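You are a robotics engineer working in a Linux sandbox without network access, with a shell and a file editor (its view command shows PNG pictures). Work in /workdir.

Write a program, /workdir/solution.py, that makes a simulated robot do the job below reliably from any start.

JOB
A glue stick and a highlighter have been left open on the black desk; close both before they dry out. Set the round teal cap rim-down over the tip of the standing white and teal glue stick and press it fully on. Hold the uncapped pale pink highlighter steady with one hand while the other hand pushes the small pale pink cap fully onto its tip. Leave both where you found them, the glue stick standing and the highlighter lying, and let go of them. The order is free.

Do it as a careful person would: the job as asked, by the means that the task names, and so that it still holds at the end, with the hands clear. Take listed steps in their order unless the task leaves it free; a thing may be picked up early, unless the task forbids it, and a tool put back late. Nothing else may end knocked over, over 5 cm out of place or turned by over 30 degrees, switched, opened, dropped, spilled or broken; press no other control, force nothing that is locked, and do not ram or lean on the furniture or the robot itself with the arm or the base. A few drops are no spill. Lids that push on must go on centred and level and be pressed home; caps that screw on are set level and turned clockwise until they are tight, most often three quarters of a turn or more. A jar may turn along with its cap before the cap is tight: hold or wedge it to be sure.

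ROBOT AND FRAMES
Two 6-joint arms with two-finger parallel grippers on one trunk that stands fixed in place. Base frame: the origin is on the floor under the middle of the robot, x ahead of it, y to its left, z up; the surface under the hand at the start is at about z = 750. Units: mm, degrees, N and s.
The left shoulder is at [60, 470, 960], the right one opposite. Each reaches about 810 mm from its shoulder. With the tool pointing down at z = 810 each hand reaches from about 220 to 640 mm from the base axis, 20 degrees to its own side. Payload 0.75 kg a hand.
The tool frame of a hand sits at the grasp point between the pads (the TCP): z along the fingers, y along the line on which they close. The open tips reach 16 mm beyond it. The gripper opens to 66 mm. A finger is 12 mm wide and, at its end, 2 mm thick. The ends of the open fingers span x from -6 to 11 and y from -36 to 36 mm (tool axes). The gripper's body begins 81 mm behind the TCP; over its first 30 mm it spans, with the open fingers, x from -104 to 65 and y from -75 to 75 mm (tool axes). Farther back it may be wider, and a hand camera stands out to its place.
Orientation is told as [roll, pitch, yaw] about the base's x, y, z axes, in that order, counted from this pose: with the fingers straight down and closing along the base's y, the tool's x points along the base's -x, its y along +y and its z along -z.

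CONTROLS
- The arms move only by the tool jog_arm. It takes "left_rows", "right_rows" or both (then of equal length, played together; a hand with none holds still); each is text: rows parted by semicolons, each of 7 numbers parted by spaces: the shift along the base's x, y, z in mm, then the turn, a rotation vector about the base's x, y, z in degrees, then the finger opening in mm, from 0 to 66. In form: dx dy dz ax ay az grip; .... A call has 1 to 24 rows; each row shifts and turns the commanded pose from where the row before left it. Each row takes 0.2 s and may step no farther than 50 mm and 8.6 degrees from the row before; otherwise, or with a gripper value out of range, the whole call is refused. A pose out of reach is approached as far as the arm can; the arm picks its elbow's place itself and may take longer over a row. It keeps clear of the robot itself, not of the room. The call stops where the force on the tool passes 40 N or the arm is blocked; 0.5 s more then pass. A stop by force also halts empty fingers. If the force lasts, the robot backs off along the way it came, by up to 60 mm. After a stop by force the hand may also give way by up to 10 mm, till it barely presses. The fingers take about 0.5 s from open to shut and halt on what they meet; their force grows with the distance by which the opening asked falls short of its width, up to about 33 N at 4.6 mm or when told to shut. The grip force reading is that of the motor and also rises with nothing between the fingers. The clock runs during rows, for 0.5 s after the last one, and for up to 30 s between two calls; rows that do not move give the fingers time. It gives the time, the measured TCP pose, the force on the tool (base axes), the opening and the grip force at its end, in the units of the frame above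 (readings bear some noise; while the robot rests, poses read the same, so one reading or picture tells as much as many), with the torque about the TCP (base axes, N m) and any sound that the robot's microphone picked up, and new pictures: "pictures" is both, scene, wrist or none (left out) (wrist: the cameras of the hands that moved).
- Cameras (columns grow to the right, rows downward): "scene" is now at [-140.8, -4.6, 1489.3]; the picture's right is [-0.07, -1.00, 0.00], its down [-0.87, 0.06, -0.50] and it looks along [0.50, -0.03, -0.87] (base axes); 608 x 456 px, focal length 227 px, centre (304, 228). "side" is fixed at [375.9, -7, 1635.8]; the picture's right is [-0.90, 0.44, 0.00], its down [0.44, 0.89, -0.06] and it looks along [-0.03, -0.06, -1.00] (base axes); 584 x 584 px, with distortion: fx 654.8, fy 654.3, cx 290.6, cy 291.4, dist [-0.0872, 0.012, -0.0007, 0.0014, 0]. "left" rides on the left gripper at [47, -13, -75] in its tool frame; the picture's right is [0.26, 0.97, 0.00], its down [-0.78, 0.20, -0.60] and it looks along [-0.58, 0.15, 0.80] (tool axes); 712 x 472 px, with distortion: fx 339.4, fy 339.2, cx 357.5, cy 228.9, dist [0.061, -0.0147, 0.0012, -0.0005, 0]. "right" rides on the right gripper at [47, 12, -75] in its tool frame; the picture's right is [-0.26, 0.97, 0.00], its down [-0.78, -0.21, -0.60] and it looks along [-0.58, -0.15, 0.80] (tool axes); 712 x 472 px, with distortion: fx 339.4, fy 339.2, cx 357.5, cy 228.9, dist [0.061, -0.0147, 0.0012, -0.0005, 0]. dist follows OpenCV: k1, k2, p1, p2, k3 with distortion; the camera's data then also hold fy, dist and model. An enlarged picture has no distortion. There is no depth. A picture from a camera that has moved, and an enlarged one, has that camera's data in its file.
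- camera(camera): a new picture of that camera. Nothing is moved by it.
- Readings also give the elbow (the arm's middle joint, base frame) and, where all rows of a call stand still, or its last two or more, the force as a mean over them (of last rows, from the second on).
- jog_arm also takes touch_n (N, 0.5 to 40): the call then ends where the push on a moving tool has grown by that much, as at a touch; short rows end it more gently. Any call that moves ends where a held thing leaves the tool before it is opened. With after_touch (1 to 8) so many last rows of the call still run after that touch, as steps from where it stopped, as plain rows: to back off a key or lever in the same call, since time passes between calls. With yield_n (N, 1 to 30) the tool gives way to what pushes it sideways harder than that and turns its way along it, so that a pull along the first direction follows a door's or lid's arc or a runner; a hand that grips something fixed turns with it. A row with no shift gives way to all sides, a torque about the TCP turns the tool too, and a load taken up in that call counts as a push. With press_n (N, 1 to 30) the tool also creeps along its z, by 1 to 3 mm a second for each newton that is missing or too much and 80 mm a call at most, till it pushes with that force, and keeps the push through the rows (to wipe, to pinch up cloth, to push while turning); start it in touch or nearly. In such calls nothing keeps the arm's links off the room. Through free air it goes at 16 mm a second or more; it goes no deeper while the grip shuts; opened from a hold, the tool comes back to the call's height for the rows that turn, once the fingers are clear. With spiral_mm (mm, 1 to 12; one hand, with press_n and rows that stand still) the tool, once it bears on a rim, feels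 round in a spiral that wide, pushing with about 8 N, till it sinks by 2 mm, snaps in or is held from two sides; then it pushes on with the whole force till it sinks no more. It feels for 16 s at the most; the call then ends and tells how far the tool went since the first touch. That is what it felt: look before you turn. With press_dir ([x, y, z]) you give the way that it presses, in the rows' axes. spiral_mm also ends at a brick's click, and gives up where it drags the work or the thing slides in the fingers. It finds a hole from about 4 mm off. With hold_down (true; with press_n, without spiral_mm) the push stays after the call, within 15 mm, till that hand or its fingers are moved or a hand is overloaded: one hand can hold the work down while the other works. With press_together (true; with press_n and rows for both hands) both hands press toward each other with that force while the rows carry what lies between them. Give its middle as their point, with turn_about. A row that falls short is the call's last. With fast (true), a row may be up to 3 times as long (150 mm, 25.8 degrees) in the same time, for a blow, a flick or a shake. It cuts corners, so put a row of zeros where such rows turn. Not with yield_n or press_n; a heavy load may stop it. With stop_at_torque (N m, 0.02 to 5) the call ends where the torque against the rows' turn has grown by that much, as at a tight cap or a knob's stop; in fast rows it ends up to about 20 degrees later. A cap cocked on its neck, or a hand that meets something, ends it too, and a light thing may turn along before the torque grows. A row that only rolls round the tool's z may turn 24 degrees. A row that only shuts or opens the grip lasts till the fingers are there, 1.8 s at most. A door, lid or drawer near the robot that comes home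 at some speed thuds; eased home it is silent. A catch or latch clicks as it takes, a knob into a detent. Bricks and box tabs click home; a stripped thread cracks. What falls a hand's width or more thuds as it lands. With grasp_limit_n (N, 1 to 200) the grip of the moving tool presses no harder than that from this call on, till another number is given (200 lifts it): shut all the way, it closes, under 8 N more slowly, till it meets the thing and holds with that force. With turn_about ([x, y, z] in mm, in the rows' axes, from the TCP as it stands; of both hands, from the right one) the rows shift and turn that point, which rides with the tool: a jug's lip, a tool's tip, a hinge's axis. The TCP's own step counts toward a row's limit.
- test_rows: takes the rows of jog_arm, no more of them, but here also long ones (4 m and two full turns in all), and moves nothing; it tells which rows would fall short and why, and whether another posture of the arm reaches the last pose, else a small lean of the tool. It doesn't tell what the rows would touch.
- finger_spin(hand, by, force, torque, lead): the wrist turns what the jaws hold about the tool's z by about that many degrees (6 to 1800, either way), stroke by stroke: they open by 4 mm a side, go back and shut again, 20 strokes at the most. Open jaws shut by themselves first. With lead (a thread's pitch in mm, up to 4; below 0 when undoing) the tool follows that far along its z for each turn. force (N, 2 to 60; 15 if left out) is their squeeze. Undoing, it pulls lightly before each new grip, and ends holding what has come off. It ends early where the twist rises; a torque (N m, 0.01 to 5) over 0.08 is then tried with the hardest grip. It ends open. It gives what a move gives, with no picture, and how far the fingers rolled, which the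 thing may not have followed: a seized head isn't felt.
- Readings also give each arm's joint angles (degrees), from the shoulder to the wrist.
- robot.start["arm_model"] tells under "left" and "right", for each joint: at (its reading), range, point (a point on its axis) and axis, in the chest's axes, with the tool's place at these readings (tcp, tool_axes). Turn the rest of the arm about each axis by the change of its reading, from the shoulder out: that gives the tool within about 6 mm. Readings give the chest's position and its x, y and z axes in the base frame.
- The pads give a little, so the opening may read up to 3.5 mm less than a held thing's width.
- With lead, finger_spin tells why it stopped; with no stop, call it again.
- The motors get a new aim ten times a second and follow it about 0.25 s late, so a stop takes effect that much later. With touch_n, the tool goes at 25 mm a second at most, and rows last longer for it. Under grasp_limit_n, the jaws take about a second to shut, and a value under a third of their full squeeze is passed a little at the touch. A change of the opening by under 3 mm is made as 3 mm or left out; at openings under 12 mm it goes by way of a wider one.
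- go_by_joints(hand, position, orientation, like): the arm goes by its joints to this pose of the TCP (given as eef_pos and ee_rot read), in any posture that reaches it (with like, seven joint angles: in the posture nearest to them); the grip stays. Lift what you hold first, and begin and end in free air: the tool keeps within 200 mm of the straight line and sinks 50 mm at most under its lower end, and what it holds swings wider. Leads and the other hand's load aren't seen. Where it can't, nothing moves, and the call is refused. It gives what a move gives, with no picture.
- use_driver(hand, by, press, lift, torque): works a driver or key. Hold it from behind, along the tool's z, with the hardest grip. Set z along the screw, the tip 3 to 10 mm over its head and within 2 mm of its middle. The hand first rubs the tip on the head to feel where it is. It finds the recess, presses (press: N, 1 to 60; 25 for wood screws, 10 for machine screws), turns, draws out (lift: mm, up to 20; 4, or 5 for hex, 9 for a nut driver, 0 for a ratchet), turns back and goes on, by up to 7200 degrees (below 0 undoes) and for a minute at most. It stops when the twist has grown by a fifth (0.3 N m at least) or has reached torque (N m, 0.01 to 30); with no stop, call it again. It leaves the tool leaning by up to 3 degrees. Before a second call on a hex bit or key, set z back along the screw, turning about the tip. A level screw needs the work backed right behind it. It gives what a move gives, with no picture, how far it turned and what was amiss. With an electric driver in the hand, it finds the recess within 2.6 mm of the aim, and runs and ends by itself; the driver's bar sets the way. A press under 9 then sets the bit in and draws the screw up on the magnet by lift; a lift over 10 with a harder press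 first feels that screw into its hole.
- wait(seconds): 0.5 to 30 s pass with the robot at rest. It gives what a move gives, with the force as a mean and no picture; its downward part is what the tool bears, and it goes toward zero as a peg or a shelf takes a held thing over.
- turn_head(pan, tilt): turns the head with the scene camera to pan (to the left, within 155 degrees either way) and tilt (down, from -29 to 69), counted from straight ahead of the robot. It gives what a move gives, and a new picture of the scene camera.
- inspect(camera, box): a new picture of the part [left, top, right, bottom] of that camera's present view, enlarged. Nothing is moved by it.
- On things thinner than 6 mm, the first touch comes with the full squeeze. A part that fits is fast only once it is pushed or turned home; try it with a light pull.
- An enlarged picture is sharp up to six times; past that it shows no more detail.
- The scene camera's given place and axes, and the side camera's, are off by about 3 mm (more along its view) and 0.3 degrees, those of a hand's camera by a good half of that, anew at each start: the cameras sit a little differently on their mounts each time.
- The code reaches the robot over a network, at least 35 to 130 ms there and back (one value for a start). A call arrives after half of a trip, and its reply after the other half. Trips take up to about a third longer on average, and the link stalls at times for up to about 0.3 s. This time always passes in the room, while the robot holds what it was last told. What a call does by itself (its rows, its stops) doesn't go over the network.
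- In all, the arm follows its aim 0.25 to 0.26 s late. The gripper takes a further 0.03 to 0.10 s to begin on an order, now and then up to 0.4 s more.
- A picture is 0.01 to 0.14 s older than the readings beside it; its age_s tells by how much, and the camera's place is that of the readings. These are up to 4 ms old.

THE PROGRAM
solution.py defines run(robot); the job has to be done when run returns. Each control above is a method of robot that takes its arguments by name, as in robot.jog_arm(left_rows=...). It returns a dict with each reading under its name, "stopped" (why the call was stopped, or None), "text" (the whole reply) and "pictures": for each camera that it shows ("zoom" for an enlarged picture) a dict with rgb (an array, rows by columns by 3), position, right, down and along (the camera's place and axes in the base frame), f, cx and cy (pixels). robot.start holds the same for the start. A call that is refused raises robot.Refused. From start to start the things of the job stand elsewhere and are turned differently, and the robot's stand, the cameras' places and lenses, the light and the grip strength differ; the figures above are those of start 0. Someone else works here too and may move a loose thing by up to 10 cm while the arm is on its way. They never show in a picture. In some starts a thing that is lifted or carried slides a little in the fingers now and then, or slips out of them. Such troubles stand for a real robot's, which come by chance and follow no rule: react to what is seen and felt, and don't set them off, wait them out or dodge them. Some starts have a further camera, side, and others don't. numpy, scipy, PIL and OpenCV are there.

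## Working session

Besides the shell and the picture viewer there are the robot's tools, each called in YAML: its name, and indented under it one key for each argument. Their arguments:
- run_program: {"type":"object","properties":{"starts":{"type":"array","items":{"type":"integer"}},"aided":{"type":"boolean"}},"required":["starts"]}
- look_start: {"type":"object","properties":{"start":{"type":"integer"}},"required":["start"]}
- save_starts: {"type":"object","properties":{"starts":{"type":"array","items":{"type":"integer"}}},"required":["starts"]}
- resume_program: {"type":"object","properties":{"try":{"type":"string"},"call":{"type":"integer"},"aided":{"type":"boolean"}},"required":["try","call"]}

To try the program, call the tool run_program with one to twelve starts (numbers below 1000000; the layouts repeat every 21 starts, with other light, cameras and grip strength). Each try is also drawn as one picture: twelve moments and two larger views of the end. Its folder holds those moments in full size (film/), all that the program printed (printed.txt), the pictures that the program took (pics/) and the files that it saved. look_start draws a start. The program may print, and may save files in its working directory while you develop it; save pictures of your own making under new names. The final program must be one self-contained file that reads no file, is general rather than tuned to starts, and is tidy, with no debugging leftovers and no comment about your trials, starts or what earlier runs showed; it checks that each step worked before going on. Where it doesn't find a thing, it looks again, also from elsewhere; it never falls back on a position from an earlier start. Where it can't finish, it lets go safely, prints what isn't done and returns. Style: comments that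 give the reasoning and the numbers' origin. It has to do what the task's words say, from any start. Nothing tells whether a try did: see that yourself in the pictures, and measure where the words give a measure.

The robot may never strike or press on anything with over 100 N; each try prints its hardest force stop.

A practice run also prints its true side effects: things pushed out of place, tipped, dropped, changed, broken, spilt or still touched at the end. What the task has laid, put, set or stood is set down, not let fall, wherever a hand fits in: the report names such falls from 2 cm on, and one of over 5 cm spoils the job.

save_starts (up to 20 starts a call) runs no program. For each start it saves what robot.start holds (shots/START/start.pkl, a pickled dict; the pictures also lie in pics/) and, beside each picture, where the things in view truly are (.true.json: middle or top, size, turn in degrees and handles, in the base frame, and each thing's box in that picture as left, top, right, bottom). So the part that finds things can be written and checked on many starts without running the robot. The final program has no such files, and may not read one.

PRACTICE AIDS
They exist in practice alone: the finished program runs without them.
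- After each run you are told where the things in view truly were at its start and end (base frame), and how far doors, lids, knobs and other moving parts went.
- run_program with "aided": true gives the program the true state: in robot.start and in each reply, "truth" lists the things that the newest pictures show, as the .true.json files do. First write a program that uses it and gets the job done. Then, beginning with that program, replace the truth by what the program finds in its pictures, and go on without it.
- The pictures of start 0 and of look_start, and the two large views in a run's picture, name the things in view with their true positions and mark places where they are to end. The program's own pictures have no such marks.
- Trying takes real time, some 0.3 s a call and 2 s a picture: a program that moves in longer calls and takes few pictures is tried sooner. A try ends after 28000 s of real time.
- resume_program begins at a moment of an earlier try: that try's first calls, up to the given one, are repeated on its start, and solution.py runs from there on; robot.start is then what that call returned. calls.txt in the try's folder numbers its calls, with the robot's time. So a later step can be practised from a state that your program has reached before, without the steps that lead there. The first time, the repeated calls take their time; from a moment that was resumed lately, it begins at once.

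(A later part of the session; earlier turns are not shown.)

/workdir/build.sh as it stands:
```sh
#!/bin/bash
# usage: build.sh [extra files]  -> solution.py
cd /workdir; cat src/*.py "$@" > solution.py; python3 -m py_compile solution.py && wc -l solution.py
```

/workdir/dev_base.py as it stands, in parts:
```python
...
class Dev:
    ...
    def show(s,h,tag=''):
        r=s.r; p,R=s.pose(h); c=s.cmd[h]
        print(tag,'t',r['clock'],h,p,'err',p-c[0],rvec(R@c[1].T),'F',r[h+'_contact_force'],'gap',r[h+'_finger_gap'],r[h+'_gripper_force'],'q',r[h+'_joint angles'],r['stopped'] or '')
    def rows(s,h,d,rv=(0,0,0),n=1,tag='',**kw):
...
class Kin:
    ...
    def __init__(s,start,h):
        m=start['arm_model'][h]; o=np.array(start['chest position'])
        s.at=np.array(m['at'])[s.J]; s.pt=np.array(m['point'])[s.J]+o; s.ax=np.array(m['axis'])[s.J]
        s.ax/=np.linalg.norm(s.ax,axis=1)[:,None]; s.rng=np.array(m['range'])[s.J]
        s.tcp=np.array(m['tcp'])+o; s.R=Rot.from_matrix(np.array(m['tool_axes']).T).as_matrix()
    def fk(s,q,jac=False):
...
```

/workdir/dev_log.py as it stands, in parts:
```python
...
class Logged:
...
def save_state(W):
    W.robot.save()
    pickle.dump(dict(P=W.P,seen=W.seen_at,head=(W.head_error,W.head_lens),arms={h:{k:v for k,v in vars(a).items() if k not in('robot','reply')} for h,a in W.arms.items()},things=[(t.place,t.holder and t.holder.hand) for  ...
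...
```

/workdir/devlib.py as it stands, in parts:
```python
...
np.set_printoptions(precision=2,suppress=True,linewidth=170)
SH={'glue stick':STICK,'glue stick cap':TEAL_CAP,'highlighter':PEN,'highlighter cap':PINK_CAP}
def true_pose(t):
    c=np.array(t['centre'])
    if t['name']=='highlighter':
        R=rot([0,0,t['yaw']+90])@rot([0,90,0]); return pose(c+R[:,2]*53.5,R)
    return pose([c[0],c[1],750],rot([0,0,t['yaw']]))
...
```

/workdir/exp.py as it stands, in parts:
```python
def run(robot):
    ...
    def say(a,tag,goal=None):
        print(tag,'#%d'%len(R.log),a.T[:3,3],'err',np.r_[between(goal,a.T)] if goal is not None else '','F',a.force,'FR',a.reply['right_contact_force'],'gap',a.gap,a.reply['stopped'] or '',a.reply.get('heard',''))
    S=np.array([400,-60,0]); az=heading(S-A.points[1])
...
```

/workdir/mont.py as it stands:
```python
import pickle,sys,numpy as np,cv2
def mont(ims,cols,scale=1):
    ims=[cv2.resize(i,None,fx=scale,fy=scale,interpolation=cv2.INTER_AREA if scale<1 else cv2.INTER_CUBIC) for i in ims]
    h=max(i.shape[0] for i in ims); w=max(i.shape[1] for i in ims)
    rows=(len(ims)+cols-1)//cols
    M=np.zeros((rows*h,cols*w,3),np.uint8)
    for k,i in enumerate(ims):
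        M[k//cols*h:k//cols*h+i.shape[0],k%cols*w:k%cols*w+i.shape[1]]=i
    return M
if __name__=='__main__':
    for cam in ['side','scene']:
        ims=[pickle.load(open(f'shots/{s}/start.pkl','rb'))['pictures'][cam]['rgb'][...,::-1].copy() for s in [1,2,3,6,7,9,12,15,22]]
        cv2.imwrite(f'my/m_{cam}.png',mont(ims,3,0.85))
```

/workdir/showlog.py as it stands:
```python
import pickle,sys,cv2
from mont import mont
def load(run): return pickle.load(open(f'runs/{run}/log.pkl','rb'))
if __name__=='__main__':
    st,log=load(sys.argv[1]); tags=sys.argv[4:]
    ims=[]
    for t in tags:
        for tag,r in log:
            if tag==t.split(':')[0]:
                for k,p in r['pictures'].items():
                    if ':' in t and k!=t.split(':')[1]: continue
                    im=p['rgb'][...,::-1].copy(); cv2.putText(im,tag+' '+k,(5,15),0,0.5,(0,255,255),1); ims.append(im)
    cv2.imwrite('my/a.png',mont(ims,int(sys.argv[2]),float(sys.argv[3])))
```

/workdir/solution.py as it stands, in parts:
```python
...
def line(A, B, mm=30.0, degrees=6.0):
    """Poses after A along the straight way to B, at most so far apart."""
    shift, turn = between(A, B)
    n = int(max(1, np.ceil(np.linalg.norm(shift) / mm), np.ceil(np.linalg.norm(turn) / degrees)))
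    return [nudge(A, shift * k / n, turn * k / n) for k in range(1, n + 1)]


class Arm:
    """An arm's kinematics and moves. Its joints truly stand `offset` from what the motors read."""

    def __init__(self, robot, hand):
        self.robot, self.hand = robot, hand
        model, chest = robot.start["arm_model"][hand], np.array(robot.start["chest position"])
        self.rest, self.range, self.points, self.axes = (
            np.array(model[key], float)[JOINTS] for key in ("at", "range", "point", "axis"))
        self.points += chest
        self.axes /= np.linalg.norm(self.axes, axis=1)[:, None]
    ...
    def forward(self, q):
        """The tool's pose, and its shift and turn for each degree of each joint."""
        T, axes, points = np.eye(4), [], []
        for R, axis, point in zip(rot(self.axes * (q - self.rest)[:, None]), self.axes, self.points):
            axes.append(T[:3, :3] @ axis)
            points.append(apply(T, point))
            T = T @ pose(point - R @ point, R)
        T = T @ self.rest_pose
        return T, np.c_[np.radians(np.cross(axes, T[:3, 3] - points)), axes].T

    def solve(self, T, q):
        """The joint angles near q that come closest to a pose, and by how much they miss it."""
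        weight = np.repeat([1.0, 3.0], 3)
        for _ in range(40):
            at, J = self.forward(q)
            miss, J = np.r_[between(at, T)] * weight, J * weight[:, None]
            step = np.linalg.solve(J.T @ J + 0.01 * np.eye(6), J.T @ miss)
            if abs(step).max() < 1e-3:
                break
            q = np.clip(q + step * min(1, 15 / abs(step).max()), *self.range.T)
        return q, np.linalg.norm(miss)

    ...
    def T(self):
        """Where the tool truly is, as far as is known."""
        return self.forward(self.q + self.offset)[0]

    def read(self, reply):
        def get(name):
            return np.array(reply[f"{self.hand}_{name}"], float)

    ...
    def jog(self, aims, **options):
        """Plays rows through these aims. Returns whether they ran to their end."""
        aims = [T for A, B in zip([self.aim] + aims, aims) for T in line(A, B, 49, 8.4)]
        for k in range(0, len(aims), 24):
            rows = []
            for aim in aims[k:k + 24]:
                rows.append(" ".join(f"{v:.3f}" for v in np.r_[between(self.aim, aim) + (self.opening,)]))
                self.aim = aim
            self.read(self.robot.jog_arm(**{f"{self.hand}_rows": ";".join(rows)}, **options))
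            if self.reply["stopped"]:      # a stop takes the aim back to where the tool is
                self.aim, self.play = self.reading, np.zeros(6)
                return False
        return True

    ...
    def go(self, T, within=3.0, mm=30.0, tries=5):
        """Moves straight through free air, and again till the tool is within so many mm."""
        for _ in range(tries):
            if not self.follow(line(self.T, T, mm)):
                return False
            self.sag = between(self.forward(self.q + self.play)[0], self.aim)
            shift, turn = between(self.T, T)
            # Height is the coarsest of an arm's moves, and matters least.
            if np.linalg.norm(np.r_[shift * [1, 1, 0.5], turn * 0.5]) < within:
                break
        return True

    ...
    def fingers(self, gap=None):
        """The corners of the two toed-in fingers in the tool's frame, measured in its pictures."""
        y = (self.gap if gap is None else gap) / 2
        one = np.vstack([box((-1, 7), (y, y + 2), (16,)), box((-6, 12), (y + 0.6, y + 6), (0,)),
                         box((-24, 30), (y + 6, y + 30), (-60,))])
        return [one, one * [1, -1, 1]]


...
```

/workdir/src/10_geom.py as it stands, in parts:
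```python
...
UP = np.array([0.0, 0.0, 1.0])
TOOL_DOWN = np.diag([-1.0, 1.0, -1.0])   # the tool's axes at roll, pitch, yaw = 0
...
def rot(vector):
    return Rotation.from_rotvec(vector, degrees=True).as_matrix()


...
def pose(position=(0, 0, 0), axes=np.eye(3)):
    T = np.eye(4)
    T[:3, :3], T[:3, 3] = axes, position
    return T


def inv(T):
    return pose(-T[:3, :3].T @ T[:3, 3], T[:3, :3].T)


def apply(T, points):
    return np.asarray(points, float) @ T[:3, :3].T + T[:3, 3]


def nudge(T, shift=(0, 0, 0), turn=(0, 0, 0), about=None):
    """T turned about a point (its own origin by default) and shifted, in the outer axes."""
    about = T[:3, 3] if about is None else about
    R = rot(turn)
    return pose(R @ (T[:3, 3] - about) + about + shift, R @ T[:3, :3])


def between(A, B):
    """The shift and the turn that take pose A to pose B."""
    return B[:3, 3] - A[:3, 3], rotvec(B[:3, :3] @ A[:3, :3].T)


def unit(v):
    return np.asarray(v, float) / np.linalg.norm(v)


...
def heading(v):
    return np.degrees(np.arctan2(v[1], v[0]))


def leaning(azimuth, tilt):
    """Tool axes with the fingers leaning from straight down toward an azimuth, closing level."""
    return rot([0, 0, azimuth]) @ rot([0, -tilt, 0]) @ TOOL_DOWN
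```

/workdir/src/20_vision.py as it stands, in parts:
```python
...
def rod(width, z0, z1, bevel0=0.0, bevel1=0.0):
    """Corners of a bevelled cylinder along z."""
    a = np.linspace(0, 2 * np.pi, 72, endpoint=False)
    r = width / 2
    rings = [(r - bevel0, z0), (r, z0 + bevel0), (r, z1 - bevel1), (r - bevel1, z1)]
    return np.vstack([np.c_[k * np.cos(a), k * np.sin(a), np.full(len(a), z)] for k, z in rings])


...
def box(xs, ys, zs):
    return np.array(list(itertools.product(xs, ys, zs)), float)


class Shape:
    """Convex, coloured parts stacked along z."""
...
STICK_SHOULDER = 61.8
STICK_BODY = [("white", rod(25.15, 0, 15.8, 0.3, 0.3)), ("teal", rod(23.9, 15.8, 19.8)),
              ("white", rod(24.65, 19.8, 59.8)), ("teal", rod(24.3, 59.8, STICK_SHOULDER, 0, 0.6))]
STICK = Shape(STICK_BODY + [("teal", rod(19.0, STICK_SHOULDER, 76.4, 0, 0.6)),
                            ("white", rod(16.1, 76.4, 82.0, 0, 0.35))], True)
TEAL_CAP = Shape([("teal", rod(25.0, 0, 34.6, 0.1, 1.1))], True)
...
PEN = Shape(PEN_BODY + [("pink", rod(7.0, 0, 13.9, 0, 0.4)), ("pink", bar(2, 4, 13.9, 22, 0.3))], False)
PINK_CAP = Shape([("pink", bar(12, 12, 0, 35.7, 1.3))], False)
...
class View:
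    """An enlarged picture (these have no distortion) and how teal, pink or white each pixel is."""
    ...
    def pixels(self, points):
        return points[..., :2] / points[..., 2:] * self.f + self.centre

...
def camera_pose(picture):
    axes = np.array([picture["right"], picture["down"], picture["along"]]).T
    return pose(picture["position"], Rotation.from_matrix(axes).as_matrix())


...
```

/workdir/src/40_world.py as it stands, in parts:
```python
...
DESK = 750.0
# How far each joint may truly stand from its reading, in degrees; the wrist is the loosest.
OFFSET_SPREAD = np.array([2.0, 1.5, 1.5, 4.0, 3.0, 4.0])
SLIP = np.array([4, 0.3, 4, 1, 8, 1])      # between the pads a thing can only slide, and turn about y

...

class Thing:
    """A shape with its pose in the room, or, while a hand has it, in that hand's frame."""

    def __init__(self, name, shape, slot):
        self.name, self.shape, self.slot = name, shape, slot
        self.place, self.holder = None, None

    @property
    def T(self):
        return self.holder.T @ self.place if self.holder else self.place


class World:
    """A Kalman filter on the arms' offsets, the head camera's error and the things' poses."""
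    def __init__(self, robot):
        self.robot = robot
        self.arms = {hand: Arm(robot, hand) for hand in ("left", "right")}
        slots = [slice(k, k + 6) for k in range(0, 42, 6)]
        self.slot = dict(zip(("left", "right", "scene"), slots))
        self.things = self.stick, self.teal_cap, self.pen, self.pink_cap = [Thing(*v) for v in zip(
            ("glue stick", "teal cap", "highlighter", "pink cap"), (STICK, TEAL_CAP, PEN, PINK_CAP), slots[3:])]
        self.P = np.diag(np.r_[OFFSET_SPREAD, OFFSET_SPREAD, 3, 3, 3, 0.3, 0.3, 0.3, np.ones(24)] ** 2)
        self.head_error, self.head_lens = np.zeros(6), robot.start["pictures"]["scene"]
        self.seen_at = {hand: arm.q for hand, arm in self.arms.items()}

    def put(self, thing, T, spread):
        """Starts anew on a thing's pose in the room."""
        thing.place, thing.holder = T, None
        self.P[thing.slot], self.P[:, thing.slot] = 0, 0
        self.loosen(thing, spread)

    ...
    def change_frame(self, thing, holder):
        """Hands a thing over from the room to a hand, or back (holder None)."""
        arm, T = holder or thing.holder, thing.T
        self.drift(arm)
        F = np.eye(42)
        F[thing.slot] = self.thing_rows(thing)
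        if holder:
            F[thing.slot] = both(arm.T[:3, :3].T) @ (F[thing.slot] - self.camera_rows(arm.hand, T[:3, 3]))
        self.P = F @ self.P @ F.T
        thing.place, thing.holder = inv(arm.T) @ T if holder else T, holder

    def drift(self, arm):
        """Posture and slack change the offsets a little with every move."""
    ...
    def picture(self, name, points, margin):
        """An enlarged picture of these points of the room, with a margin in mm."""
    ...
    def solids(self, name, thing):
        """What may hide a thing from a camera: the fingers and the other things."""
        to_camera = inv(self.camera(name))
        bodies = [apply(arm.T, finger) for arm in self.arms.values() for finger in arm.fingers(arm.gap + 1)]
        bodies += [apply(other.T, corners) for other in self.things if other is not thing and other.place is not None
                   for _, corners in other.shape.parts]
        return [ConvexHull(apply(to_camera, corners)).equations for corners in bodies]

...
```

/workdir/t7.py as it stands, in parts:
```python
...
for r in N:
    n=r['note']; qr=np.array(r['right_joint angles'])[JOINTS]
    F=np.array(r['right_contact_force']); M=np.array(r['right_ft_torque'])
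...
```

View /workdir/runs/016_start0/film.png

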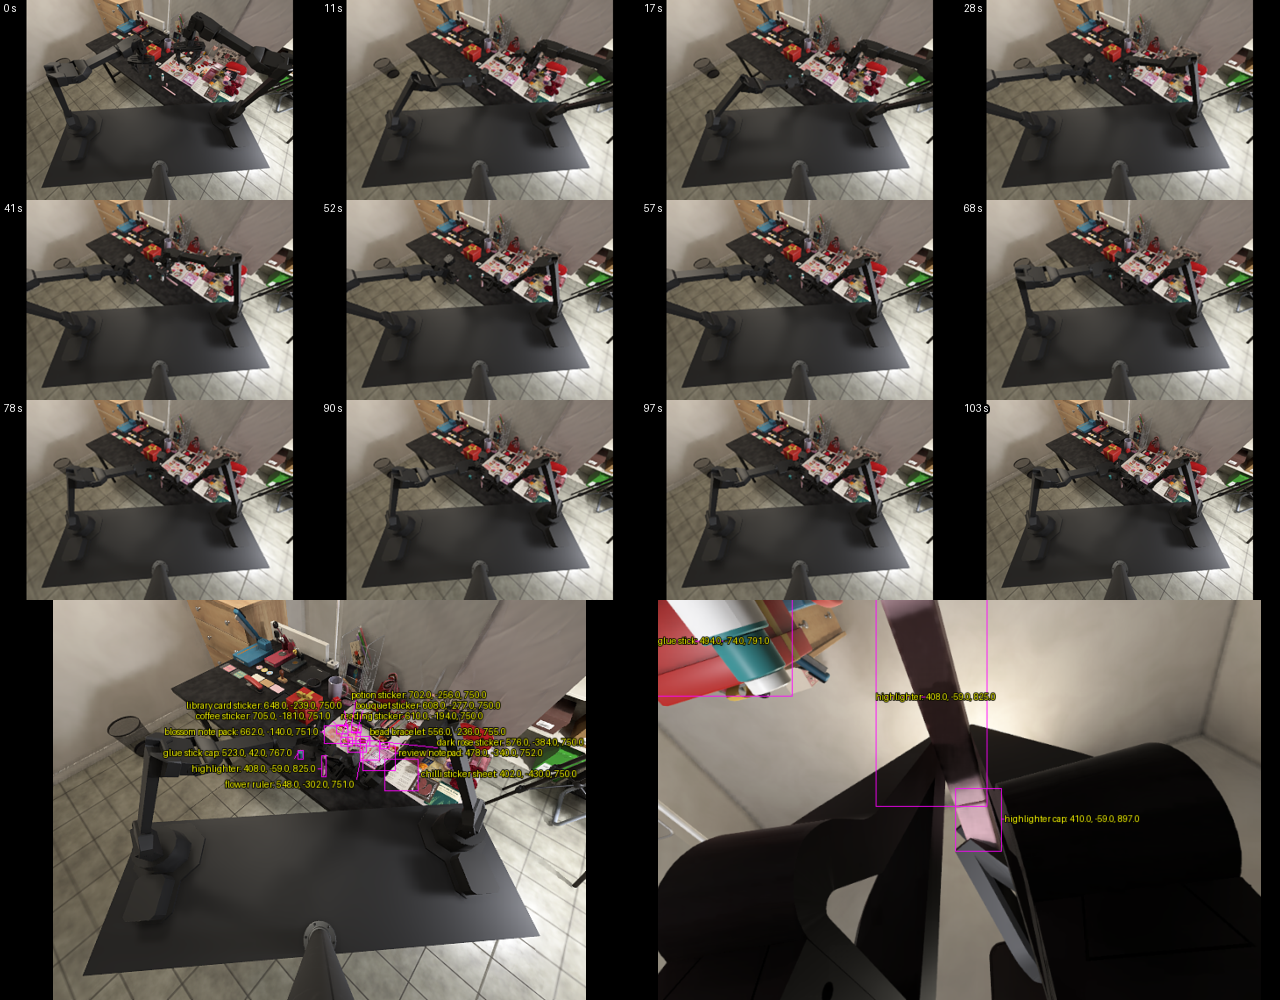

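```bash
cd /workdir && cat > src/30_arm.py <<'E'


# ---------------------------------------------------------------- one arm

JOINTS = [0, 1, 3, 4, 5, 6]      # the readings list a seventh joint that these arms lack
ELBOW, WRIST_BEND = 2, 4
# How far each joint may truly stand from its reading, in degrees; the wrist is the loosest.
OFFSET_SPREAD = np.array([2.0, 1.5, 1.5, 4.0, 3.0, 4.0])
# Degrees by which a joint's aim must lead it before friction lets it follow (measured; taken a
# little short, so that a move falls short rather than overshoots).
PLAY = np.array([0.18, 1.1, 0.22, 0.12, 0.2, 0.08])
STIFFNESS = np.array([3.3, 3.3, 3.3, 0.9, 0.9, 0.6])      # N m a degree, from pressing on the desk


class Trouble(Exception):
    """Something is not as planned: the hands let go safely, and the step begins anew."""


def line(A, B, mm=30.0, degrees=6.0):
    """Poses after A along the straight way to B, at most so far apart."""
    shift, turn = between(A, B)
    n = int(max(1, np.ceil(np.linalg.norm(shift) / mm), np.ceil(np.linalg.norm(turn) / degrees)))
    return [nudge(A, shift * k / n, turn * k / n) for k in range(1, n + 1)]


def fingers(gap):
    """The corners of the two toed-in fingers in the tool's frame, measured in its pictures."""
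    y = gap / 2
    one = np.vstack([box((-1, 7), (y, y + 2), (16,)), box((-6, 12), (y + 0.6, y + 6), (0,)),
                     box((-24, 30), (y + 6, y + 30), (-60,))])
    return [one, one * [1, -1, 1]]


class Arm:
    """An arm's kinematics and moves. Its joints truly stand `offset` from what the motors read."""

    def __init__(self, robot, hand):
        self.robot, self.hand = robot, hand
        model, chest = robot.start["arm_model"][hand], np.array(robot.start["chest position"])
        self.rest, self.range, self.points, self.axes = (
            np.array(model[key], float)[JOINTS] for key in ("at", "range", "point", "axis"))
        self.points += chest
        self.shoulder = self.points[1]
        self.axes /= np.linalg.norm(self.axes, axis=1)[:, None]
        self.rest_pose = pose(model["tcp"] + chest, Rotation.from_matrix(np.transpose(model["tool_axes"])).as_matrix())
        self.offset, self.play = np.zeros(6), np.zeros(6)
        self.load, self.heard_snap = None, False
        self.read(robot.start)
        self.aim, self.opening = self.reading, 66.0
        self.sag = np.zeros(3), np.zeros(3)      # from where the tool rests to its aim, play apart
        self.lens = robot.start["pictures"][hand]
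        self.mount = inv(self.reading) @ camera_pose(self.lens)

    def forward(self, q):
        """The tool's pose, and its shift and turn for each degree of each joint."""
        T, axes, points = np.eye(4), [], []
        for R, axis, point in zip(rot(self.axes * (q - self.rest)[:, None]), self.axes, self.points):
            axes.append(T[:3, :3] @ axis)
            points.append(apply(T, point))
            T = T @ pose(point - R @ point, R)
        T = T @ self.rest_pose
        return T, np.c_[np.radians(np.cross(axes, T[:3, 3] - points)), axes].T

    def solve(self, T, q):
        """The joint angles near q that come closest to a pose, and by how much they miss it."""
        weight = np.repeat([1.0, 3.0], 3)
        for _ in range(25):
            at, J = self.forward(q)
            miss, J = np.r_[between(at, T)] * weight, J * weight[:, None]
            step = np.linalg.solve(J.T @ J + 0.01 * np.eye(6), J.T @ miss)
            if abs(step).max() < 1e-3:
                break
            q = q + step * min(1, 25 / abs(step).max())
            q[ELBOW] = max(q[ELBOW], 5)
        return q, np.linalg.norm(miss)

    def postures(self, T):
        """The joint angles that reach a pose, with the wrist bent either way."""
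        way = heading(T[:3, 3] - self.shoulder) * self.axes[0, 2]
        q, miss = self.solve(T, np.array([way, 35, 85, 0, 50 if T[2, 2] < -0.5 else -50, 0]))
        flipped = q * [1, 1, 1, 1, -1, 1] + [0, 0, 0, 180, 0, 180]
        return [(p + 180) % 360 - 180 for p in (q, flipped) if miss < 0.5]

    @property
    def T(self):
        """Where the tool truly is, as far as is known."""
        return self.forward(self.q + self.offset)[0]

    def read(self, reply):
        def get(name):
            return np.array(reply[f"{self.hand}_{name}"], float)

        axes = Rotation.from_euler("xyz", get("ee_rot"), degrees=True).as_matrix() @ TOOL_DOWN
        self.reading = pose(get("eef_pos"), axes)
        self.q = self.solve(self.reading, get("joint angles")[JOINTS])[0]
        self.force, self.gap, self.reply = get("contact_force"), float(get("finger_gap")), reply

    def jog(self, aims):
        """Plays rows through these aims."""
        aims = [T for A, B in zip([self.aim] + aims, aims) for T in line(A, B, 49, 8.4)]
        for k in range(0, len(aims), 24):
            rows = []
            for aim in aims[k:k + 24]:
                rows.append(" ".join(f"{v:.3f}" for v in np.r_[between(self.aim, aim) + (self.opening,)]))
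                self.aim = aim
            self.read(self.robot.jog_arm(**{f"{self.hand}_rows": ";".join(rows)}))
            self.heard_snap |= "snap" in str(self.reply.get("heard"))
            if self.reply["stopped"]:      # a stop takes the aim back to where the tool is
                self.aim, self.play = self.reading, np.zeros(6)
            if self.load and self.gap < self.load.shape.radius:
                lost, self.load = self.load, None
                lost.place, lost.holder = None, None
                raise Trouble(f"the {lost.name} slipped out of the {self.hand} hand")
            if self.reply["stopped"]:
                raise Trouble(f"the {self.hand} arm was stopped: {self.reply['stopped']}")

    def follow(self, path, push=(0, 0, 0)):
        """Goes through true poses; each joint's aim leads by its play, and so as to push (N)."""
        q, play, aims = self.q, self.play, []
        for T in path:
            step = self.solve(T, q + self.offset)[0] - self.offset - q
            q, play = q + step, np.clip(play + 6 * step, -PLAY, PLAY)
            lead = np.degrees(push @ self.forward(q)[1][:3]) / 1000 / STIFFNESS
            aims.append(nudge(self.forward(q + play + lead)[0], *self.sag))
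        self.jog(aims)
        self.play = np.clip(play + q - self.q, -PLAY, PLAY)

    def go(self, T, within=3.0, mm=30.0, tries=4):
        """Moves straight through free air, and again till the tool is within so many mm."""
        for _ in range(tries):
            self.follow(line(self.T, T, mm))
            self.sag = between(self.forward(self.q + self.play)[0], self.aim)
            shift, turn = between(self.T, T)
            # Height is the coarsest of an arm's moves, and matters least.
            if np.linalg.norm(np.r_[shift * [1, 1, 0.5], turn * 0.5]) < within:
                break

    def grip(self, opening):
        self.opening = opening
        self.jog([self.aim])
E
python3 - <<'E'
s=open('/workdir/src/40_world.py').read()
s=s.replace("""# How far each joint may truly stand from its reading, in degrees; the wrist is the loosest.
OFFSET_SPREAD = np.array([2.0, 1.5, 1.5, 4.0, 3.0, 4.0])
""","")
s=s.replace("SLIP = np.array([4, 0.3, 4, 1, 8, 1])","SLIP = np.array([4, 0.3, 4, 1, 3, 1])")
s=s.replace("for finger in arm.fingers(arm.gap + 1)]","for finger in fingers(arm.gap + 1)]")
s=s.replace("""        thing.place, thing.holder = inv(arm.T) @ T if holder else T, holder
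""","""        thing.place, thing.holder = inv(arm.T) @ T if holder else T, holder
        arm.load = thing if holder else None
""")
open('/workdir/src/40_world.py','w').write(s)
E
cat > src/50_plan.py <<'E'


# ---------------------------------------------------------------- choosing grasps and ways

# The hand behind its fingers: the camera, the gripper's body as specified, and the wrist.
HAND = [box((25, 72), (-35, 35), (-105, -62)), box((-104, 65), (-75, 75), (-111, -81)),
        box((-70, 45), (-45, 45), (-235, -111))]
PLATE_EDGE, PLATE_TOP = 180.0, 890.0      # the arms' own base plate, its edge with 30 mm to spare
SAFE = 35.0      # mm of room before a hand has seen its work: 5 degrees on the joints come to that
NO_PLAN = np.inf, None


def beads(shape, T):
    """A thing as a row of balls: x, y, z, radius."""
    z = np.linspace(shape.z0 + shape.radius / 2, shape.z1 - shape.radius / 2, int((shape.z1 - shape.z0) / 8))
    return np.c_[apply(T, np.outer(z, UP)), np.full(len(z), shape.radius + 1)]


def backed(T, mm):
    return nudge(T, -mm * T[:3, 2])


class Bulk:
    """The convex pieces of a hand with its fingers so far apart, and of what it holds."""

    def __init__(self, gap, shape=None, place=None):
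        pieces = HAND + fingers(gap) + ([apply(place, shape.bounds)] if shape else [])
        self.corners = np.vstack(pieces)
        self.planes = [ConvexHull(piece).equations for piece in pieces]

    def room(self, T, balls, working=True):
        """The least distance to these balls, the plate and the desk, which fingers at work may touch."""
        corners = apply(T, self.corners[:8 * len(HAND)] if working else self.corners)
        least = (corners[:, 2] - np.where(corners[:, 0] < PLATE_EDGE, PLATE_TOP, DESK)).min()
        p = apply(inv(T), balls[:, :3])
        return min([least] + [((p @ e[:, :3].T + e[:, 3]).max(1) - balls[:, 3]).min(initial=least) for e in self.planes])

    def beads(self, T):
        a, b = apply(T, self.corners)[np.array(np.triu_indices(len(self.corners)))]
        return np.c_[(a + b) / 2, np.zeros(len(a))]


def strain(arm, q):
    """How ill a posture suits fine work. Friction swamps a stretched arm; a straight wrist whirls."""
    if (q < arm.range[:, 0] + 2 * OFFSET_SPREAD).any() or (q > arm.range[:, 1] - 2 * OFFSET_SPREAD).any():
        return np.inf
    stretched, straight = max(0, 65 - q[ELBOW]) / 10, max(0, 25 - abs(q[WRIST_BEND])) / 8
    return stretched ** 2 + straight ** 2 + (q[3] / 70) ** 2 + (q[5] / 150) ** 2


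def rate(arm, first, last, bulk, balls):
    """The cost of working straight from one pose to another, and the posture to begin in."""
    room = min(bulk.room(T, balls) for T in line(first, last, 20))
    best = NO_PLAN
    for q in arm.postures(last) if room > 6 else []:
        begin, miss = arm.solve(first, q)
        cost = strain(arm, q) + strain(arm, begin) / 3 + abs(q - begin).max() / 40 + (max(0, 30 - room) / 8) ** 2
        if miss < 0.5 and cost < best[0]:
            best = cost, begin
    return best


def cheapest(plans, what):
    """Of (cost, ...) tuples the one that costs least, without its cost."""
    best = min(plans, key=lambda plan: plan[0], default=NO_PLAN)
    if best[0] == np.inf:
        raise Trouble(f"there is no safe way to {what}")
    return best[1:]


def spins(shape):
    """The turns about its axis after which a thing looks the same."""
    return [pose(axes=rot(UP * k)) for k in range(0, 360, 15 if shape.is_round else 90)]


def grasp(thing, spin, lean):
    """The tool's pose in a thing's frame, `lean` degrees off its axis; None if the desk is in the way.

    The camera is on the side of the rim or the tail, where it will see the cap go on.
    """
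    R = leaning(0, lean)
    G = spin @ pose(UP * thing.hold - R @ [3, 0, 5], R)      # the pads' middle, 11 mm from the tips
    T = thing.T @ G
    short = DESK + 2 - apply(T, np.vstack(fingers(thing.opening)))[:, 2].min()
    back = max(short, 0) / max(-T[2, 2], 1e-3)
    return backed(G, back) if T[2, 2] < -0.4 and back < 8 else None


def rate_pick(arm, thing, G, balls):
    """The cost of a pick along the fingers' line, its first posture, and how far back that is."""
    bulk, T = Bulk(thing.opening), thing.T @ G
    far = next((mm for mm in (100, 130, 160) if bulk.room(backed(T, mm), balls) > SAFE), 190)
    return *rate(arm, backed(T, far), T, bulk, balls), far


def best_pick(arm, thing, lean, balls):
    """Of the grasps with this lean the best: cost, grasp, first posture, distance."""
    options = [(*rate_pick(arm, thing, G, balls), G) for G in (grasp(thing, spin, lean) for spin in spins(thing.shape))
               if G is not None]
    cost, q, far, G = min(options, key=lambda option: option[0], default=(np.inf, None, None, None))
    return cost, G, q, far


def over(base, seat, place, height, back=0.0):
    """The tool's pose that has a cap's rim so high over its seat, and so far back from it."""
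    T = base @ nudge(seat, UP * height) @ inv(place)
    return nudge(T, -back * unit(T[:3, 2] * [1, 1, 0]))


def best_mate(arm, cap, place, base, T, balls, seats=None):
    """Of the ways to bring a cap onto a base at pose T the best: cost, first posture, seat."""
    bulk, tip = Bulk(cap.opening, cap.shape, place), base.shape.z1 - base.seat
    seats = [nudge(spin, UP * base.seat) for spin in seats or spins(cap.shape)]
    return min(((*rate(arm, over(T, seat, place, tip + 25, 75), over(T, seat, place, 0), bulk, balls), seat)
                for seat in seats), key=lambda option: option[0])


def best_set_down(arm, thing, place, targets, balls):
    """Of the ways to set a thing down at one of these poses the best: cost, first posture, pose."""
    bulk = Bulk(thing.opening, thing.shape, place)
    return min(((*rate(arm, nudge(T @ inv(place), 40 * UP), T @ inv(place), bulk, balls), T) for T in targets),
               key=lambda option: option[0])
E
python3 - <<'E'
s=open('/workdir/src/40_world.py').read()
old=s[s.index("class Thing:"):s.index("    @property\n    def T(self):\n        return self.holder")]
new='''class Thing:
    """A shape with its pose in the room, or, while a hand has it, in that hand's frame.

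    `hold` is where along its axis it is gripped, and `seat` where a cap's rim comes to sit on it.
    """

    def __init__(self, name, shape, hold, seat=None):
        self.name, self.shape, self.hold, self.seat = name, shape, hold, seat
        self.opening = 2 * shape.radius + 20
        self.slot, self.place, self.holder = None, None, None

'''
s=s.replace(old,new)
old=s[s.index("        self.things = self.stick"):s.index("        self.P = np.diag(np.r_[OFFSET")]
new='''        # Caps are held well above their rims, the highlighter just behind its shoulder.
        self.stick, self.teal_cap = Thing("glue stick", STICK, 45, STICK_SHOULDER), Thing("teal cap", TEAL_CAP, 22)
        self.pen, self.pink_cap = Thing("highlighter", PEN, -20, 0), Thing("pink cap", PINK_CAP, 24)
        self.things = [self.stick, self.pen, self.teal_cap, self.pink_cap]
        for thing, slot in zip(self.things, slots[3:]):
            thing.slot = slot
'''
s=s.replace(old,new)
open('/workdir/src/40_world.py','w').write(s)
E
cat > t13.py <<'E'
from devlib import *
import json
def world(n):
    st=pickle.load(open('shots/%d/start.pkl'%n,'rb'))
    class Fake: start=st
    W=World(Fake); tr={}
    for f in glob.glob('shots/%d/pics/*.true.json'%n):
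        j=json.load(open(f))
        for t in (j if isinstance(j,list) else j['things']): tr.setdefault(t['name'],t)
    TN={'glue stick':'glue stick','teal cap':'glue stick cap','highlighter':'highlighter','pink cap':'highlighter cap'}
    for t in W.things:
        if TN[t.name] in tr: W.put(t,true_pose(tr[TN[t.name]]),[3,3,.5,.1,.1,3])
    pen=W.pen
    if pen.place is not None:
        c=apply(pen.T,pen.shape.middle)*[1,1,0]+[0,0,750]
        if W.teal_cap.place is None: W.put(W.teal_cap,pose(c+[159,158,0]),np.ones(6))
        if W.pink_cap.place is None: W.put(W.pink_cap,pose(c+[53,10,0],rot([0,0,45])),np.ones(6))
    return W
def balls(W,*skip): return np.vstack([beads(t.shape,t.T) for t in W.things if t not in skip])
if __name__=='__main__':
  for n in range(21):
    W=world(n)
    if any(t.place is None for t in W.things): W=world(n+21) if n+21<40 else W
    if any(t.place is None for t in W.things): print(n,'missing',[t.name for t in W.things if t.place is None]); continue
    t0=time.time(); out=[]
    for arm in W.arms.values():
        for lean in (25,33,41,50):
            c,G,q,far=best_pick(arm,W.teal_cap,lean,balls(W,W.teal_cap))
            if G is None or c==np.inf: continue
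            c2,q2,seat=best_mate(arm,W.teal_cap,inv(G),W.stick,W.stick.T,balls(W,W.teal_cap,W.stick))
            out.append((round(c+c2,1),round(c,1),arm.hand[0],lean,far,np.round(q),None if q2 is None else np.round(q2)))
    out.sort(key=lambda o:o[0]); print(n,'stick',W.stick.T[:2,3],'glue',out[0],'%.1fs'%(time.time()-t0))
    W.stick.shape=Shape(STICK_BODY+[("teal",rod(25,61.8,96.4))],True)
    for th,arms,leans in ((W.pink_cap,('left','right'),(20,30,40,50)),(W.pen,('right',),(90,80,98))):
        for h in arms:
            o=[best_pick(W.arms[h],th,l,balls(W,th,W.teal_cap,W.pink_cap)) for l in leans]
            print('      ',th.name,h,[(l,round(c,1),None if c==np.inf else int(round(heading(-(th.T@G)[:3,0])))) for l,(c,G,q,far) in zip(leans,o)])
E
python3 t13.py 2>&1 | sed 's/np.float64//g; s/array//g'
```

```text
0 stick [494. -74.] glue ((3.7), (1.6), 'l', 41, 100, ([ 54.,  34.,  90., -51.,  32.,  78.]), ([ 49.,  35.,  81.,  15.,  24., -21.])) 1.4s
       pink cap left [(20, inf, None), (30, (6.6), -45), (40, (3.6), -45), (50, (8.4), -45)]
       pink cap right [(20, (2.6), -45), (30, (3.0), -45), (40, (4.1), -45), (50, (6.1), -45)]
       highlighter right [(90, inf, None), (80, inf, None), (98, (7.3), 45)]
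1 stick [454. -28.] glue ((1.5), (0.4), 'l', 25, 100, ([42., 28., 91.,  2., 36., -5.]), ([51., 30., 84.,  3., 41., -6.])) 1.2s
       pink cap left [(20, (4.3), -45), (30, (2.2), -45), (40, (4.3), -45), (50, (8.5), -45)]
       pink cap right [(20, (3.7), -45), (30, (3.2), -45), (40, (4.7), -45), (50, (5.8), 135)]
       highlighter right [(90, inf, None), (80, inf, None), (98, (6.9), 45)]
2 stick [570. -66.] glue ((3.5), (2.7), 'r', 41, 100, ([ 55.,  41.,  77., -36.,  28.,  52.]), ([ 44.,  28.,  94., -32.,  21.,  42.])) 1.6s
       pink cap left [(20, inf, None), (30, (6.6), -45), (40, (3.6), -45), (50, (8.4), -45)]
       pink cap right [(20, (2.4), -45), (30, (3.0), -45), (40, (4.1), -45), (50, (6.0), 135)]
       highlighter right [(90, (0.5), 45), (80, (2.0), 45), (98, (0.3), 45)]
3 stick [ 465. -106.] glue ((4.3), (2.9), 'r', 41, 100, ([ 64.,  46.,  69., -46.,  55.,  88.]), ([ 64.,  38.,  76., -44.,  72., 107.])) 1.7s
       pink cap left [(20, inf, None), (30, inf, None), (40, (5.4), -45), (50, (6.6), -45)]
       pink cap right [(20, (2.7), -45), (30, (3.3), -45), (40, (4.3), -45), (50, (5.9), -45)]
       highlighter right [(90, inf, None), (80, inf, None), (98, (6.7), 45)]
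4 stick [418.  16.] glue ((1.6), (1.1), 'l', 33, 100, ([ 33.,  38.,  79.,  32.,  43., -62.]), ([ 52.,  18., 107.,   1.,  22.,  -1.])) 1.2s
       pink cap left [(20, inf, None), (30, inf, None), (40, inf, None), (50, inf, None)]
       pink cap right [(20, (4.5), 135), (30, (6.0), 135), (40, (5.0), 135), (50, (6.0), 135)]
       highlighter right [(90, inf, None), (80, inf, None), (98, (6.4), 45)]
5 stick [469.   9.] glue ((1.1), (0.5), 'l', 25, 100, ([ 38.,  29.,  89.,  15.,  39., -32.]), ([49., 27., 90., -1., 38.,  3.])) 1.1s
       pink cap left [(20, (3.0), -45), (30, (2.2), -45), (40, (4.3), -45), (50, (8.5), -45)]
       pink cap right [(20, (2.5), -45), (30, (3.2), -45), (40, (4.7), -45), (50, (5.8), 135)]
       highlighter right [(90, (7.5), 45), (80, inf, None), (98, (2.2), 45)]
6 stick [324. -20.] glue ((0.9), (0.4), 'l', 25, 100, ([48., 28., 91., -2., 36.,  4.]), ([ 62.,  17., 106.,  -1.,  32.,   1.])) 1.7s
       pink cap left [(20, inf, None), (30, inf, None), (40, inf, None), (50, inf, None)]
       pink cap right [(20, (4.5), 135), (30, (6.1), 135), (40, (5.1), 135), (50, (5.9), 135)]
       highlighter right [(90, inf, None), (80, inf, None), (98, inf, None)]
7 stick [396.  -3.] glue ((1.0), (0.5), 'l', 25, 100, ([ 44.,  21., 104.,  13.,  32., -26.]), ([ 55.,  21., 100.,  -1.,  34.,   1.])) 1.3s
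       pink cap left [(20, (9.3), -45), (30, inf, None), (40, inf, None), (50, inf, None)]
       pink cap right [(20, (4.4), 135), (30, (6.1), 135), (40, (5.2), 135), (50, (6.0), 135)]
       highlighter right [(90, inf, None), (80, inf, None), (98, inf, None)]
8 stick [436. -18.] glue ((1.2), (0.7), 'l', 33, 100, ([ 37.,  34.,  86.,  24.,  32., -40.]), ([53., 24., 97., -4., 26.,  7.])) 1.3s
       pink cap left [(20, inf, None), (30, inf, None), (40, inf, None), (50, inf, None)]
       pink cap right [(20, (4.5), 135), (30, (6.0), 135), (40, (5.0), 135), (50, (6.0), 135)]
       highlighter right [(90, inf, None), (80, inf, None), (98, (7.4), 45)]
9 stick [531. -23.] glue ((2.6), (1.6), 'l', 41, 100, ([  23.,   44.,   72.,   45.,   66., -102.]), ([ 49.,  33.,  86., -16.,  22.,  22.])) 1.6s
       pink cap left [(20, (3.0), -45), (30, (2.2), -45), (40, (4.3), -45), (50, (8.5), -45)]
       pink cap right [(20, (2.5), -45), (30, (3.2), -45), (40, (4.7), -45), (50, (5.8), 135)]
       highlighter right [(90, (0.3), 45), (80, (5.6), 45), (98, (0.3), 45)]
10 stick [393.  37.] glue ((1.3), (0.8), 'l', 25, 100, ([ 38.,  38.,  73.,  12.,  46., -28.]), ([ 52.,  16., 108.,   1.,  31.,  -1.])) 1.7s
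       pink cap left [(20, inf, None), (30, inf, None), (40, inf, None), (50, inf, None)]
       pink cap right [(20, (4.5), 135), (30, (6.0), 135), (40, (5.0), 135), (50, (6.0), 135)]
       highlighter right [(90, inf, None), (80, inf, None), (98, (6.6), 45)]
11 stick [462. -43.] glue ((1.7), (1.0), 'l', 33, 100, ([ 36.,  26., 100.,  30.,  27., -48.]), ([ 49.,  30.,  87.,  10.,  31., -17.])) 1.2s
       pink cap left [(20, (3.0), -45), (30, (2.2), -45), (40, (4.3), -45), (50, (8.5), -45)]
       pink cap right [(20, (2.5), -45), (30, (3.2), -45), (40, (4.7), -45), (50, (8.0), -45)]
       highlighter right [(90, inf, None), (80, inf, None), (98, (7.3), 45)]
12 stick [392.  69.] glue ((1.3), (0.9), 'l', 25, 100, ([ 32.,  37.,  76.,  25.,  56., -70.]), ([ 52.,  12., 114.,  -4.,  29.,   8.])) 1.4s
       pink cap left [(20, (4.2), -45), (30, (3.0), -45), (40, (4.3), -45), (50, (8.5), -45)]
       pink cap right [(20, (3.7), -45), (30, (4.0), -45), (40, (4.7), -45), (50, (5.8), 135)]
       highlighter right [(90, inf, None), (80, inf, None), (98, (4.9), 45)]
13 stick [542.  -9.] glue ((3.2), (2.3), 'l', 41, 100, ([ 30.,  36.,  87.,  51.,  37., -82.]), ([ 42.,  33.,  86.,  18.,  22., -25.])) 0.9s
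       pink cap left [(20, inf, None), (30, (6.6), -45), (40, (3.6), -45), (50, (8.4), -45)]
       pink cap right [(20, (2.4), -45), (30, (3.0), -45), (40, (4.1), -45), (50, (6.0), 135)]
       highlighter right [(90, (0.3), 45), (80, (0.9), 45), (98, (0.3), 45)]
14 stick [388. -28.] glue ((1.4), (0.9), 'l', 33, 100, ([ 38.,  36.,  81.,  31.,  39., -57.]), ([ 55.,  21., 103.,   9.,  24., -13.])) 1.6s
       pink cap left [(20, inf, None), (30, inf, None), (40, inf, None), (50, inf, None)]
       pink cap right [(20, (4.9), 135), (30, (6.3), 135), (40, (5.3), 135), (50, (5.9), 135)]
       highlighter right [(90, inf, None), (80, inf, None), (98, (6.6), 45)]
Traceback (most recent call last):
  File "/workdir/t13.py", line 32, in <module>
    out.sort(key=lambda o:o[0]); print(n,'stick',W.stick.T[:2,3],'glue',out[0],'%.1fs'%(time.time()-t0))
                                                                        ~~~^^^
IndexError: list index out of range
```

```bash
cd /workdir && cat > exp.py <<'E'
def run(robot):
    R=Logged(robot); W=World(R); L,A=W.arms['left'],W.arms['right']
    try:
        A.go(pose([300,-330,1000],leaning(45,0)),10)
        L.grip(32)
        p=np.array([400,200,1050.])
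        L.go(pose(p,leaning(-38,30)),10)
        for Rg in (leaning(-38,90),leaning(-38,90)@rot([0,0,90]),leaning(-38,0)):
            L.go(pose(p,Rg),5); print(L.q)
            pts=apply(L.T,np.vstack(HAND+fingers(32)))
            W.picture('scene',pts,20)
            R.inspect(camera='side',box=[0,0,584,584])
            c=W.robot.start['pictures']['side']; u=apply(inv(camera_pose(c)),pts); u=u[:,:2]/u[:,2:]*c['f']+[c['cx'],c['cy']]
            m=(u.min(0)+u.max(0))/2; h=(u.max(0)-u.min(0)).max()/2+10; m=np.clip(m,h,584-h)
            R.inspect(camera='side',box=[int(v) for v in np.r_[m-h,m+h]]); R.log[-1][1]['T']=R.log[-3][1]['T']=L.T
    finally: save_state(W)
E
./build.sh dev_log.py exp.py
```

```text
849 solution.py
```

run_program:
  starts: [0]
  aided: true

```text
start 0: the program ran to its end; ended at 18 s after 18 calls; force stops 0; side effects: none; picture: runs/017_start0/film.png
truly, at the start (base frame, mm): glue stick middle [494.0, -74.0, 791.0], turned 92.0 degrees; highlighter middle [364.0, -116.0, 756.0], turned -45.0 degrees; glue stick cap middle [523.0, 42.0, 767.0], turned -135.0 degrees; highlighter cap middle [417.0, -106.0, 768.0], turned -135.0 degrees; review notepad middle [478.0, -340.0, 752.0], turned -134.0 degrees; bead bracelet middle [556.0, -236.0, 755.0], turned -135.0 degrees; chilli sticker sheet middle [402.0, -430.0, 750.0], its own corners [[381.0, -324.0, 750.0], [295.0, -413.0, 751.0], [424.0, -537.0, 750.0], [510.0, -448.0, 750.0]], 100% lying open; flower ruler middle [548.0, -302.0, 751.0], turned -134.0 degrees
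truly, at the end (base frame, mm): glue stick middle [494.0, -74.0, 791.0], turned 92.0 degrees; highlighter middle [364.0, -116.0, 756.0], turned -45.0 degrees; chilli sticker sheet middle [402.0, -430.0, 750.0], its own corners [[381.0, -324.0, 750.0], [295.0, -413.0, 751.0], [424.0, -537.0, 750.0], [510.0, -448.0, 750.0]], 100% lying open; eye patch sachet middle [307.0, -498.0, 754.0], turned -130.0 degrees; tube cap middle [387.0, -492.0, 764.0], turned 42.0 degrees; review notepad middle [478.0, -340.0, 752.0], turned -134.0 degrees; hand cream tube middle [424.0, -534.0, 760.0], turned 42.0 degrees; face mask sachet middle [251.0, -568.0, 751.0], turned -133.0 degrees; highlighter cap middle [417.0, -106.0, 768.0], turned -135.0 degrees; glue stick cap middle [523.0, 42.0, 767.0], turned -135.0 degrees; flower ruler middle [548.0, -302.0, 751.0], turned -134.0 degrees; cushion sticker middle [547.0, -422.0, 750.0], turned -135.0 degrees; lip mask sachet middle [394.0, -584.0, 752.0], turned -134.0 degrees; bead bracelet middle [556.0, -236.0, 755.0], turned -135.0 degrees; dark rose sticker middle [576.0, -384.0, 750.0], turned -135.0 degrees; index tab pack middle [522.0, -556.0, 751.0], turned -136.0 degrees
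[ 38.04  -6.24 142.54  -2.04 -45.59   0.79]
[ 38.93  -7.49 142.32   2.88 -43.27 -92.19]
[  51.79   -6.13  111.46  137.86  -46.65 -174.98]
```

```bash
cd /workdir && cat > t14.py <<'E'
from devlib import *
st,log=load('017_start0'); ims=[]
for tag,r in log:
    if 'T' in r:
        p=r['pictures']['zoom']; v=View(p); im=np.clip((v.rgb[...,::-1]/255)**0.55*255,0,255).astype(np.uint8).copy()
        for piece in HAND+fingers(32):
            u=v.pixels(apply(inv(v.T)@r['T'],piece)); cv2.polylines(im,[cv2.convexHull(u.astype(np.int32))],True,(0,255,255),1)
        ims.append(cv2.resize(im,(int(im.shape[1]*500/im.shape[0]),500)))
cv2.imwrite('my/a.png',np.vstack([np.hstack(ims[0:2]),np.hstack(ims[2:4])]))
E
python3 t14.py
```

```text
(no output)
```

View /workdir/my/a.png

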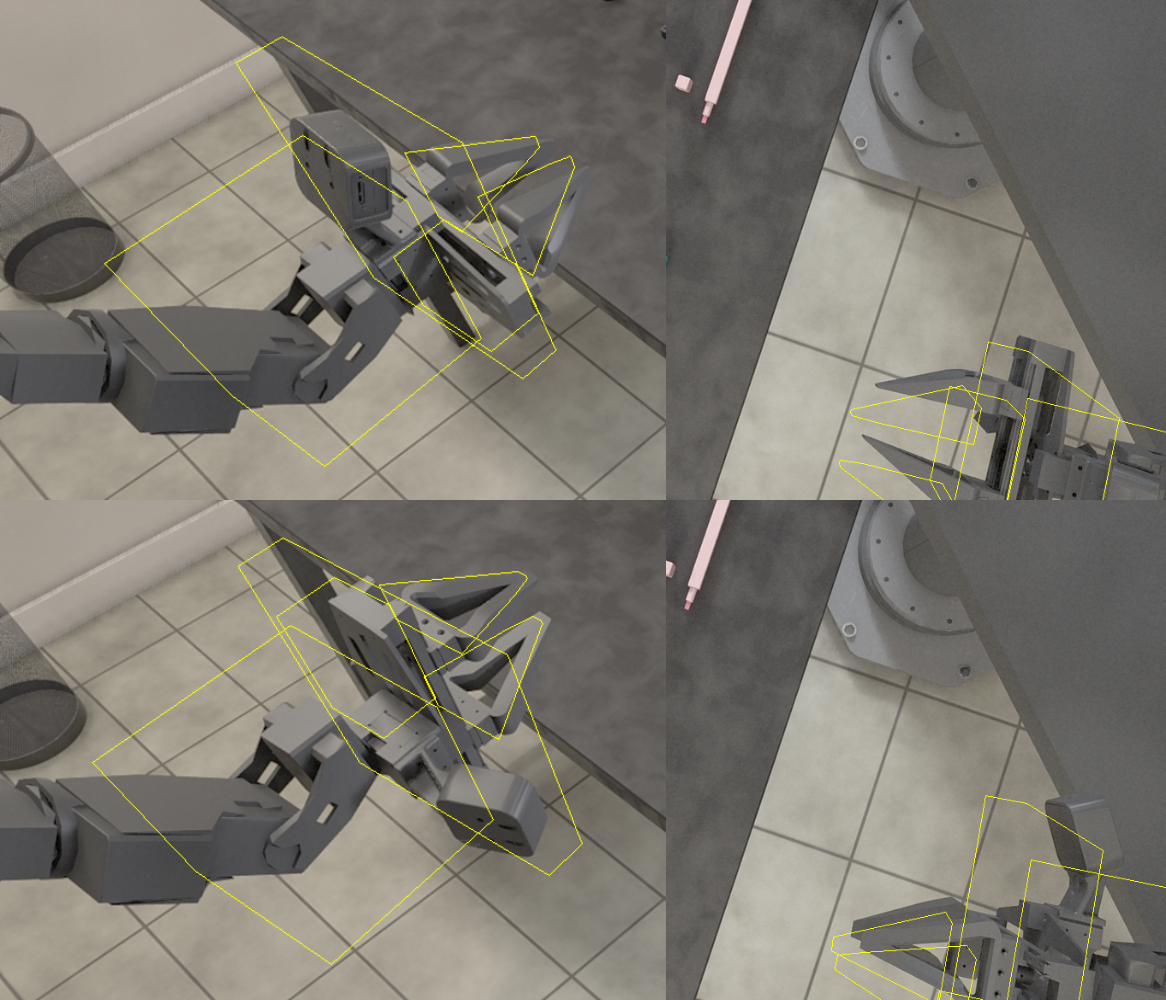

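```bash
cd /workdir && cat > t14.py <<'E'
from devlib import *
st,log=load('017_start0'); ims=[]
for k,(tag,r) in enumerate(log):
    if 'T' in r and r['call'][1]['camera']=='side':
        p=log[k-1][1]['pictures']['zoom']; v=View(p); T=r['T']; C=inv(v.T)@T
        # resample onto the tool's plane that faces the camera
        ax=0 if abs(C[2,0])>abs(C[2,1]) else 1
        s=2.2; a,z=np.meshgrid(np.arange(-140,140,1/s),np.arange(50,-250,-1/s))
        P=np.zeros(a.shape+(3,)); P[...,1-ax]=a; P[...,2]=z
        u=v.pixels(apply(C,P)).astype(np.float32)
        im=cv2.remap(np.clip((v.rgb[...,::-1]/255)**0.5*255,0,255).astype(np.uint8),u[...,0],u[...,1],cv2.INTER_CUBIC)
        for g in range(-120,140,20):
            x=int((g+140)*s); cv2.line(im,(x,0),(x,12),(0,255,255)); cv2.putText(im,str(g),(x-12,25),0,.35,(0,0,255))
            for h in range(40,-250,-20): cv2.circle(im,(x,int((50-h)*s)),1,(0,255,255),-1)
        for h in range(40,-250,-20): cv2.putText(im,str(h),(0,int((50-h)*s)+4),0,.35,(0,0,255))
        print(apply(inv(C),[0,0,0]),ax); ims.append(im)
cv2.imwrite('my/a.png',np.hstack(ims[:2]))
E
python3 t14.py
```

```text
[-593.25 -167.18  106.52] 0
[-182.11  590.48   90.62] 1
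[-393.56  267.8  -406.42] 1
```

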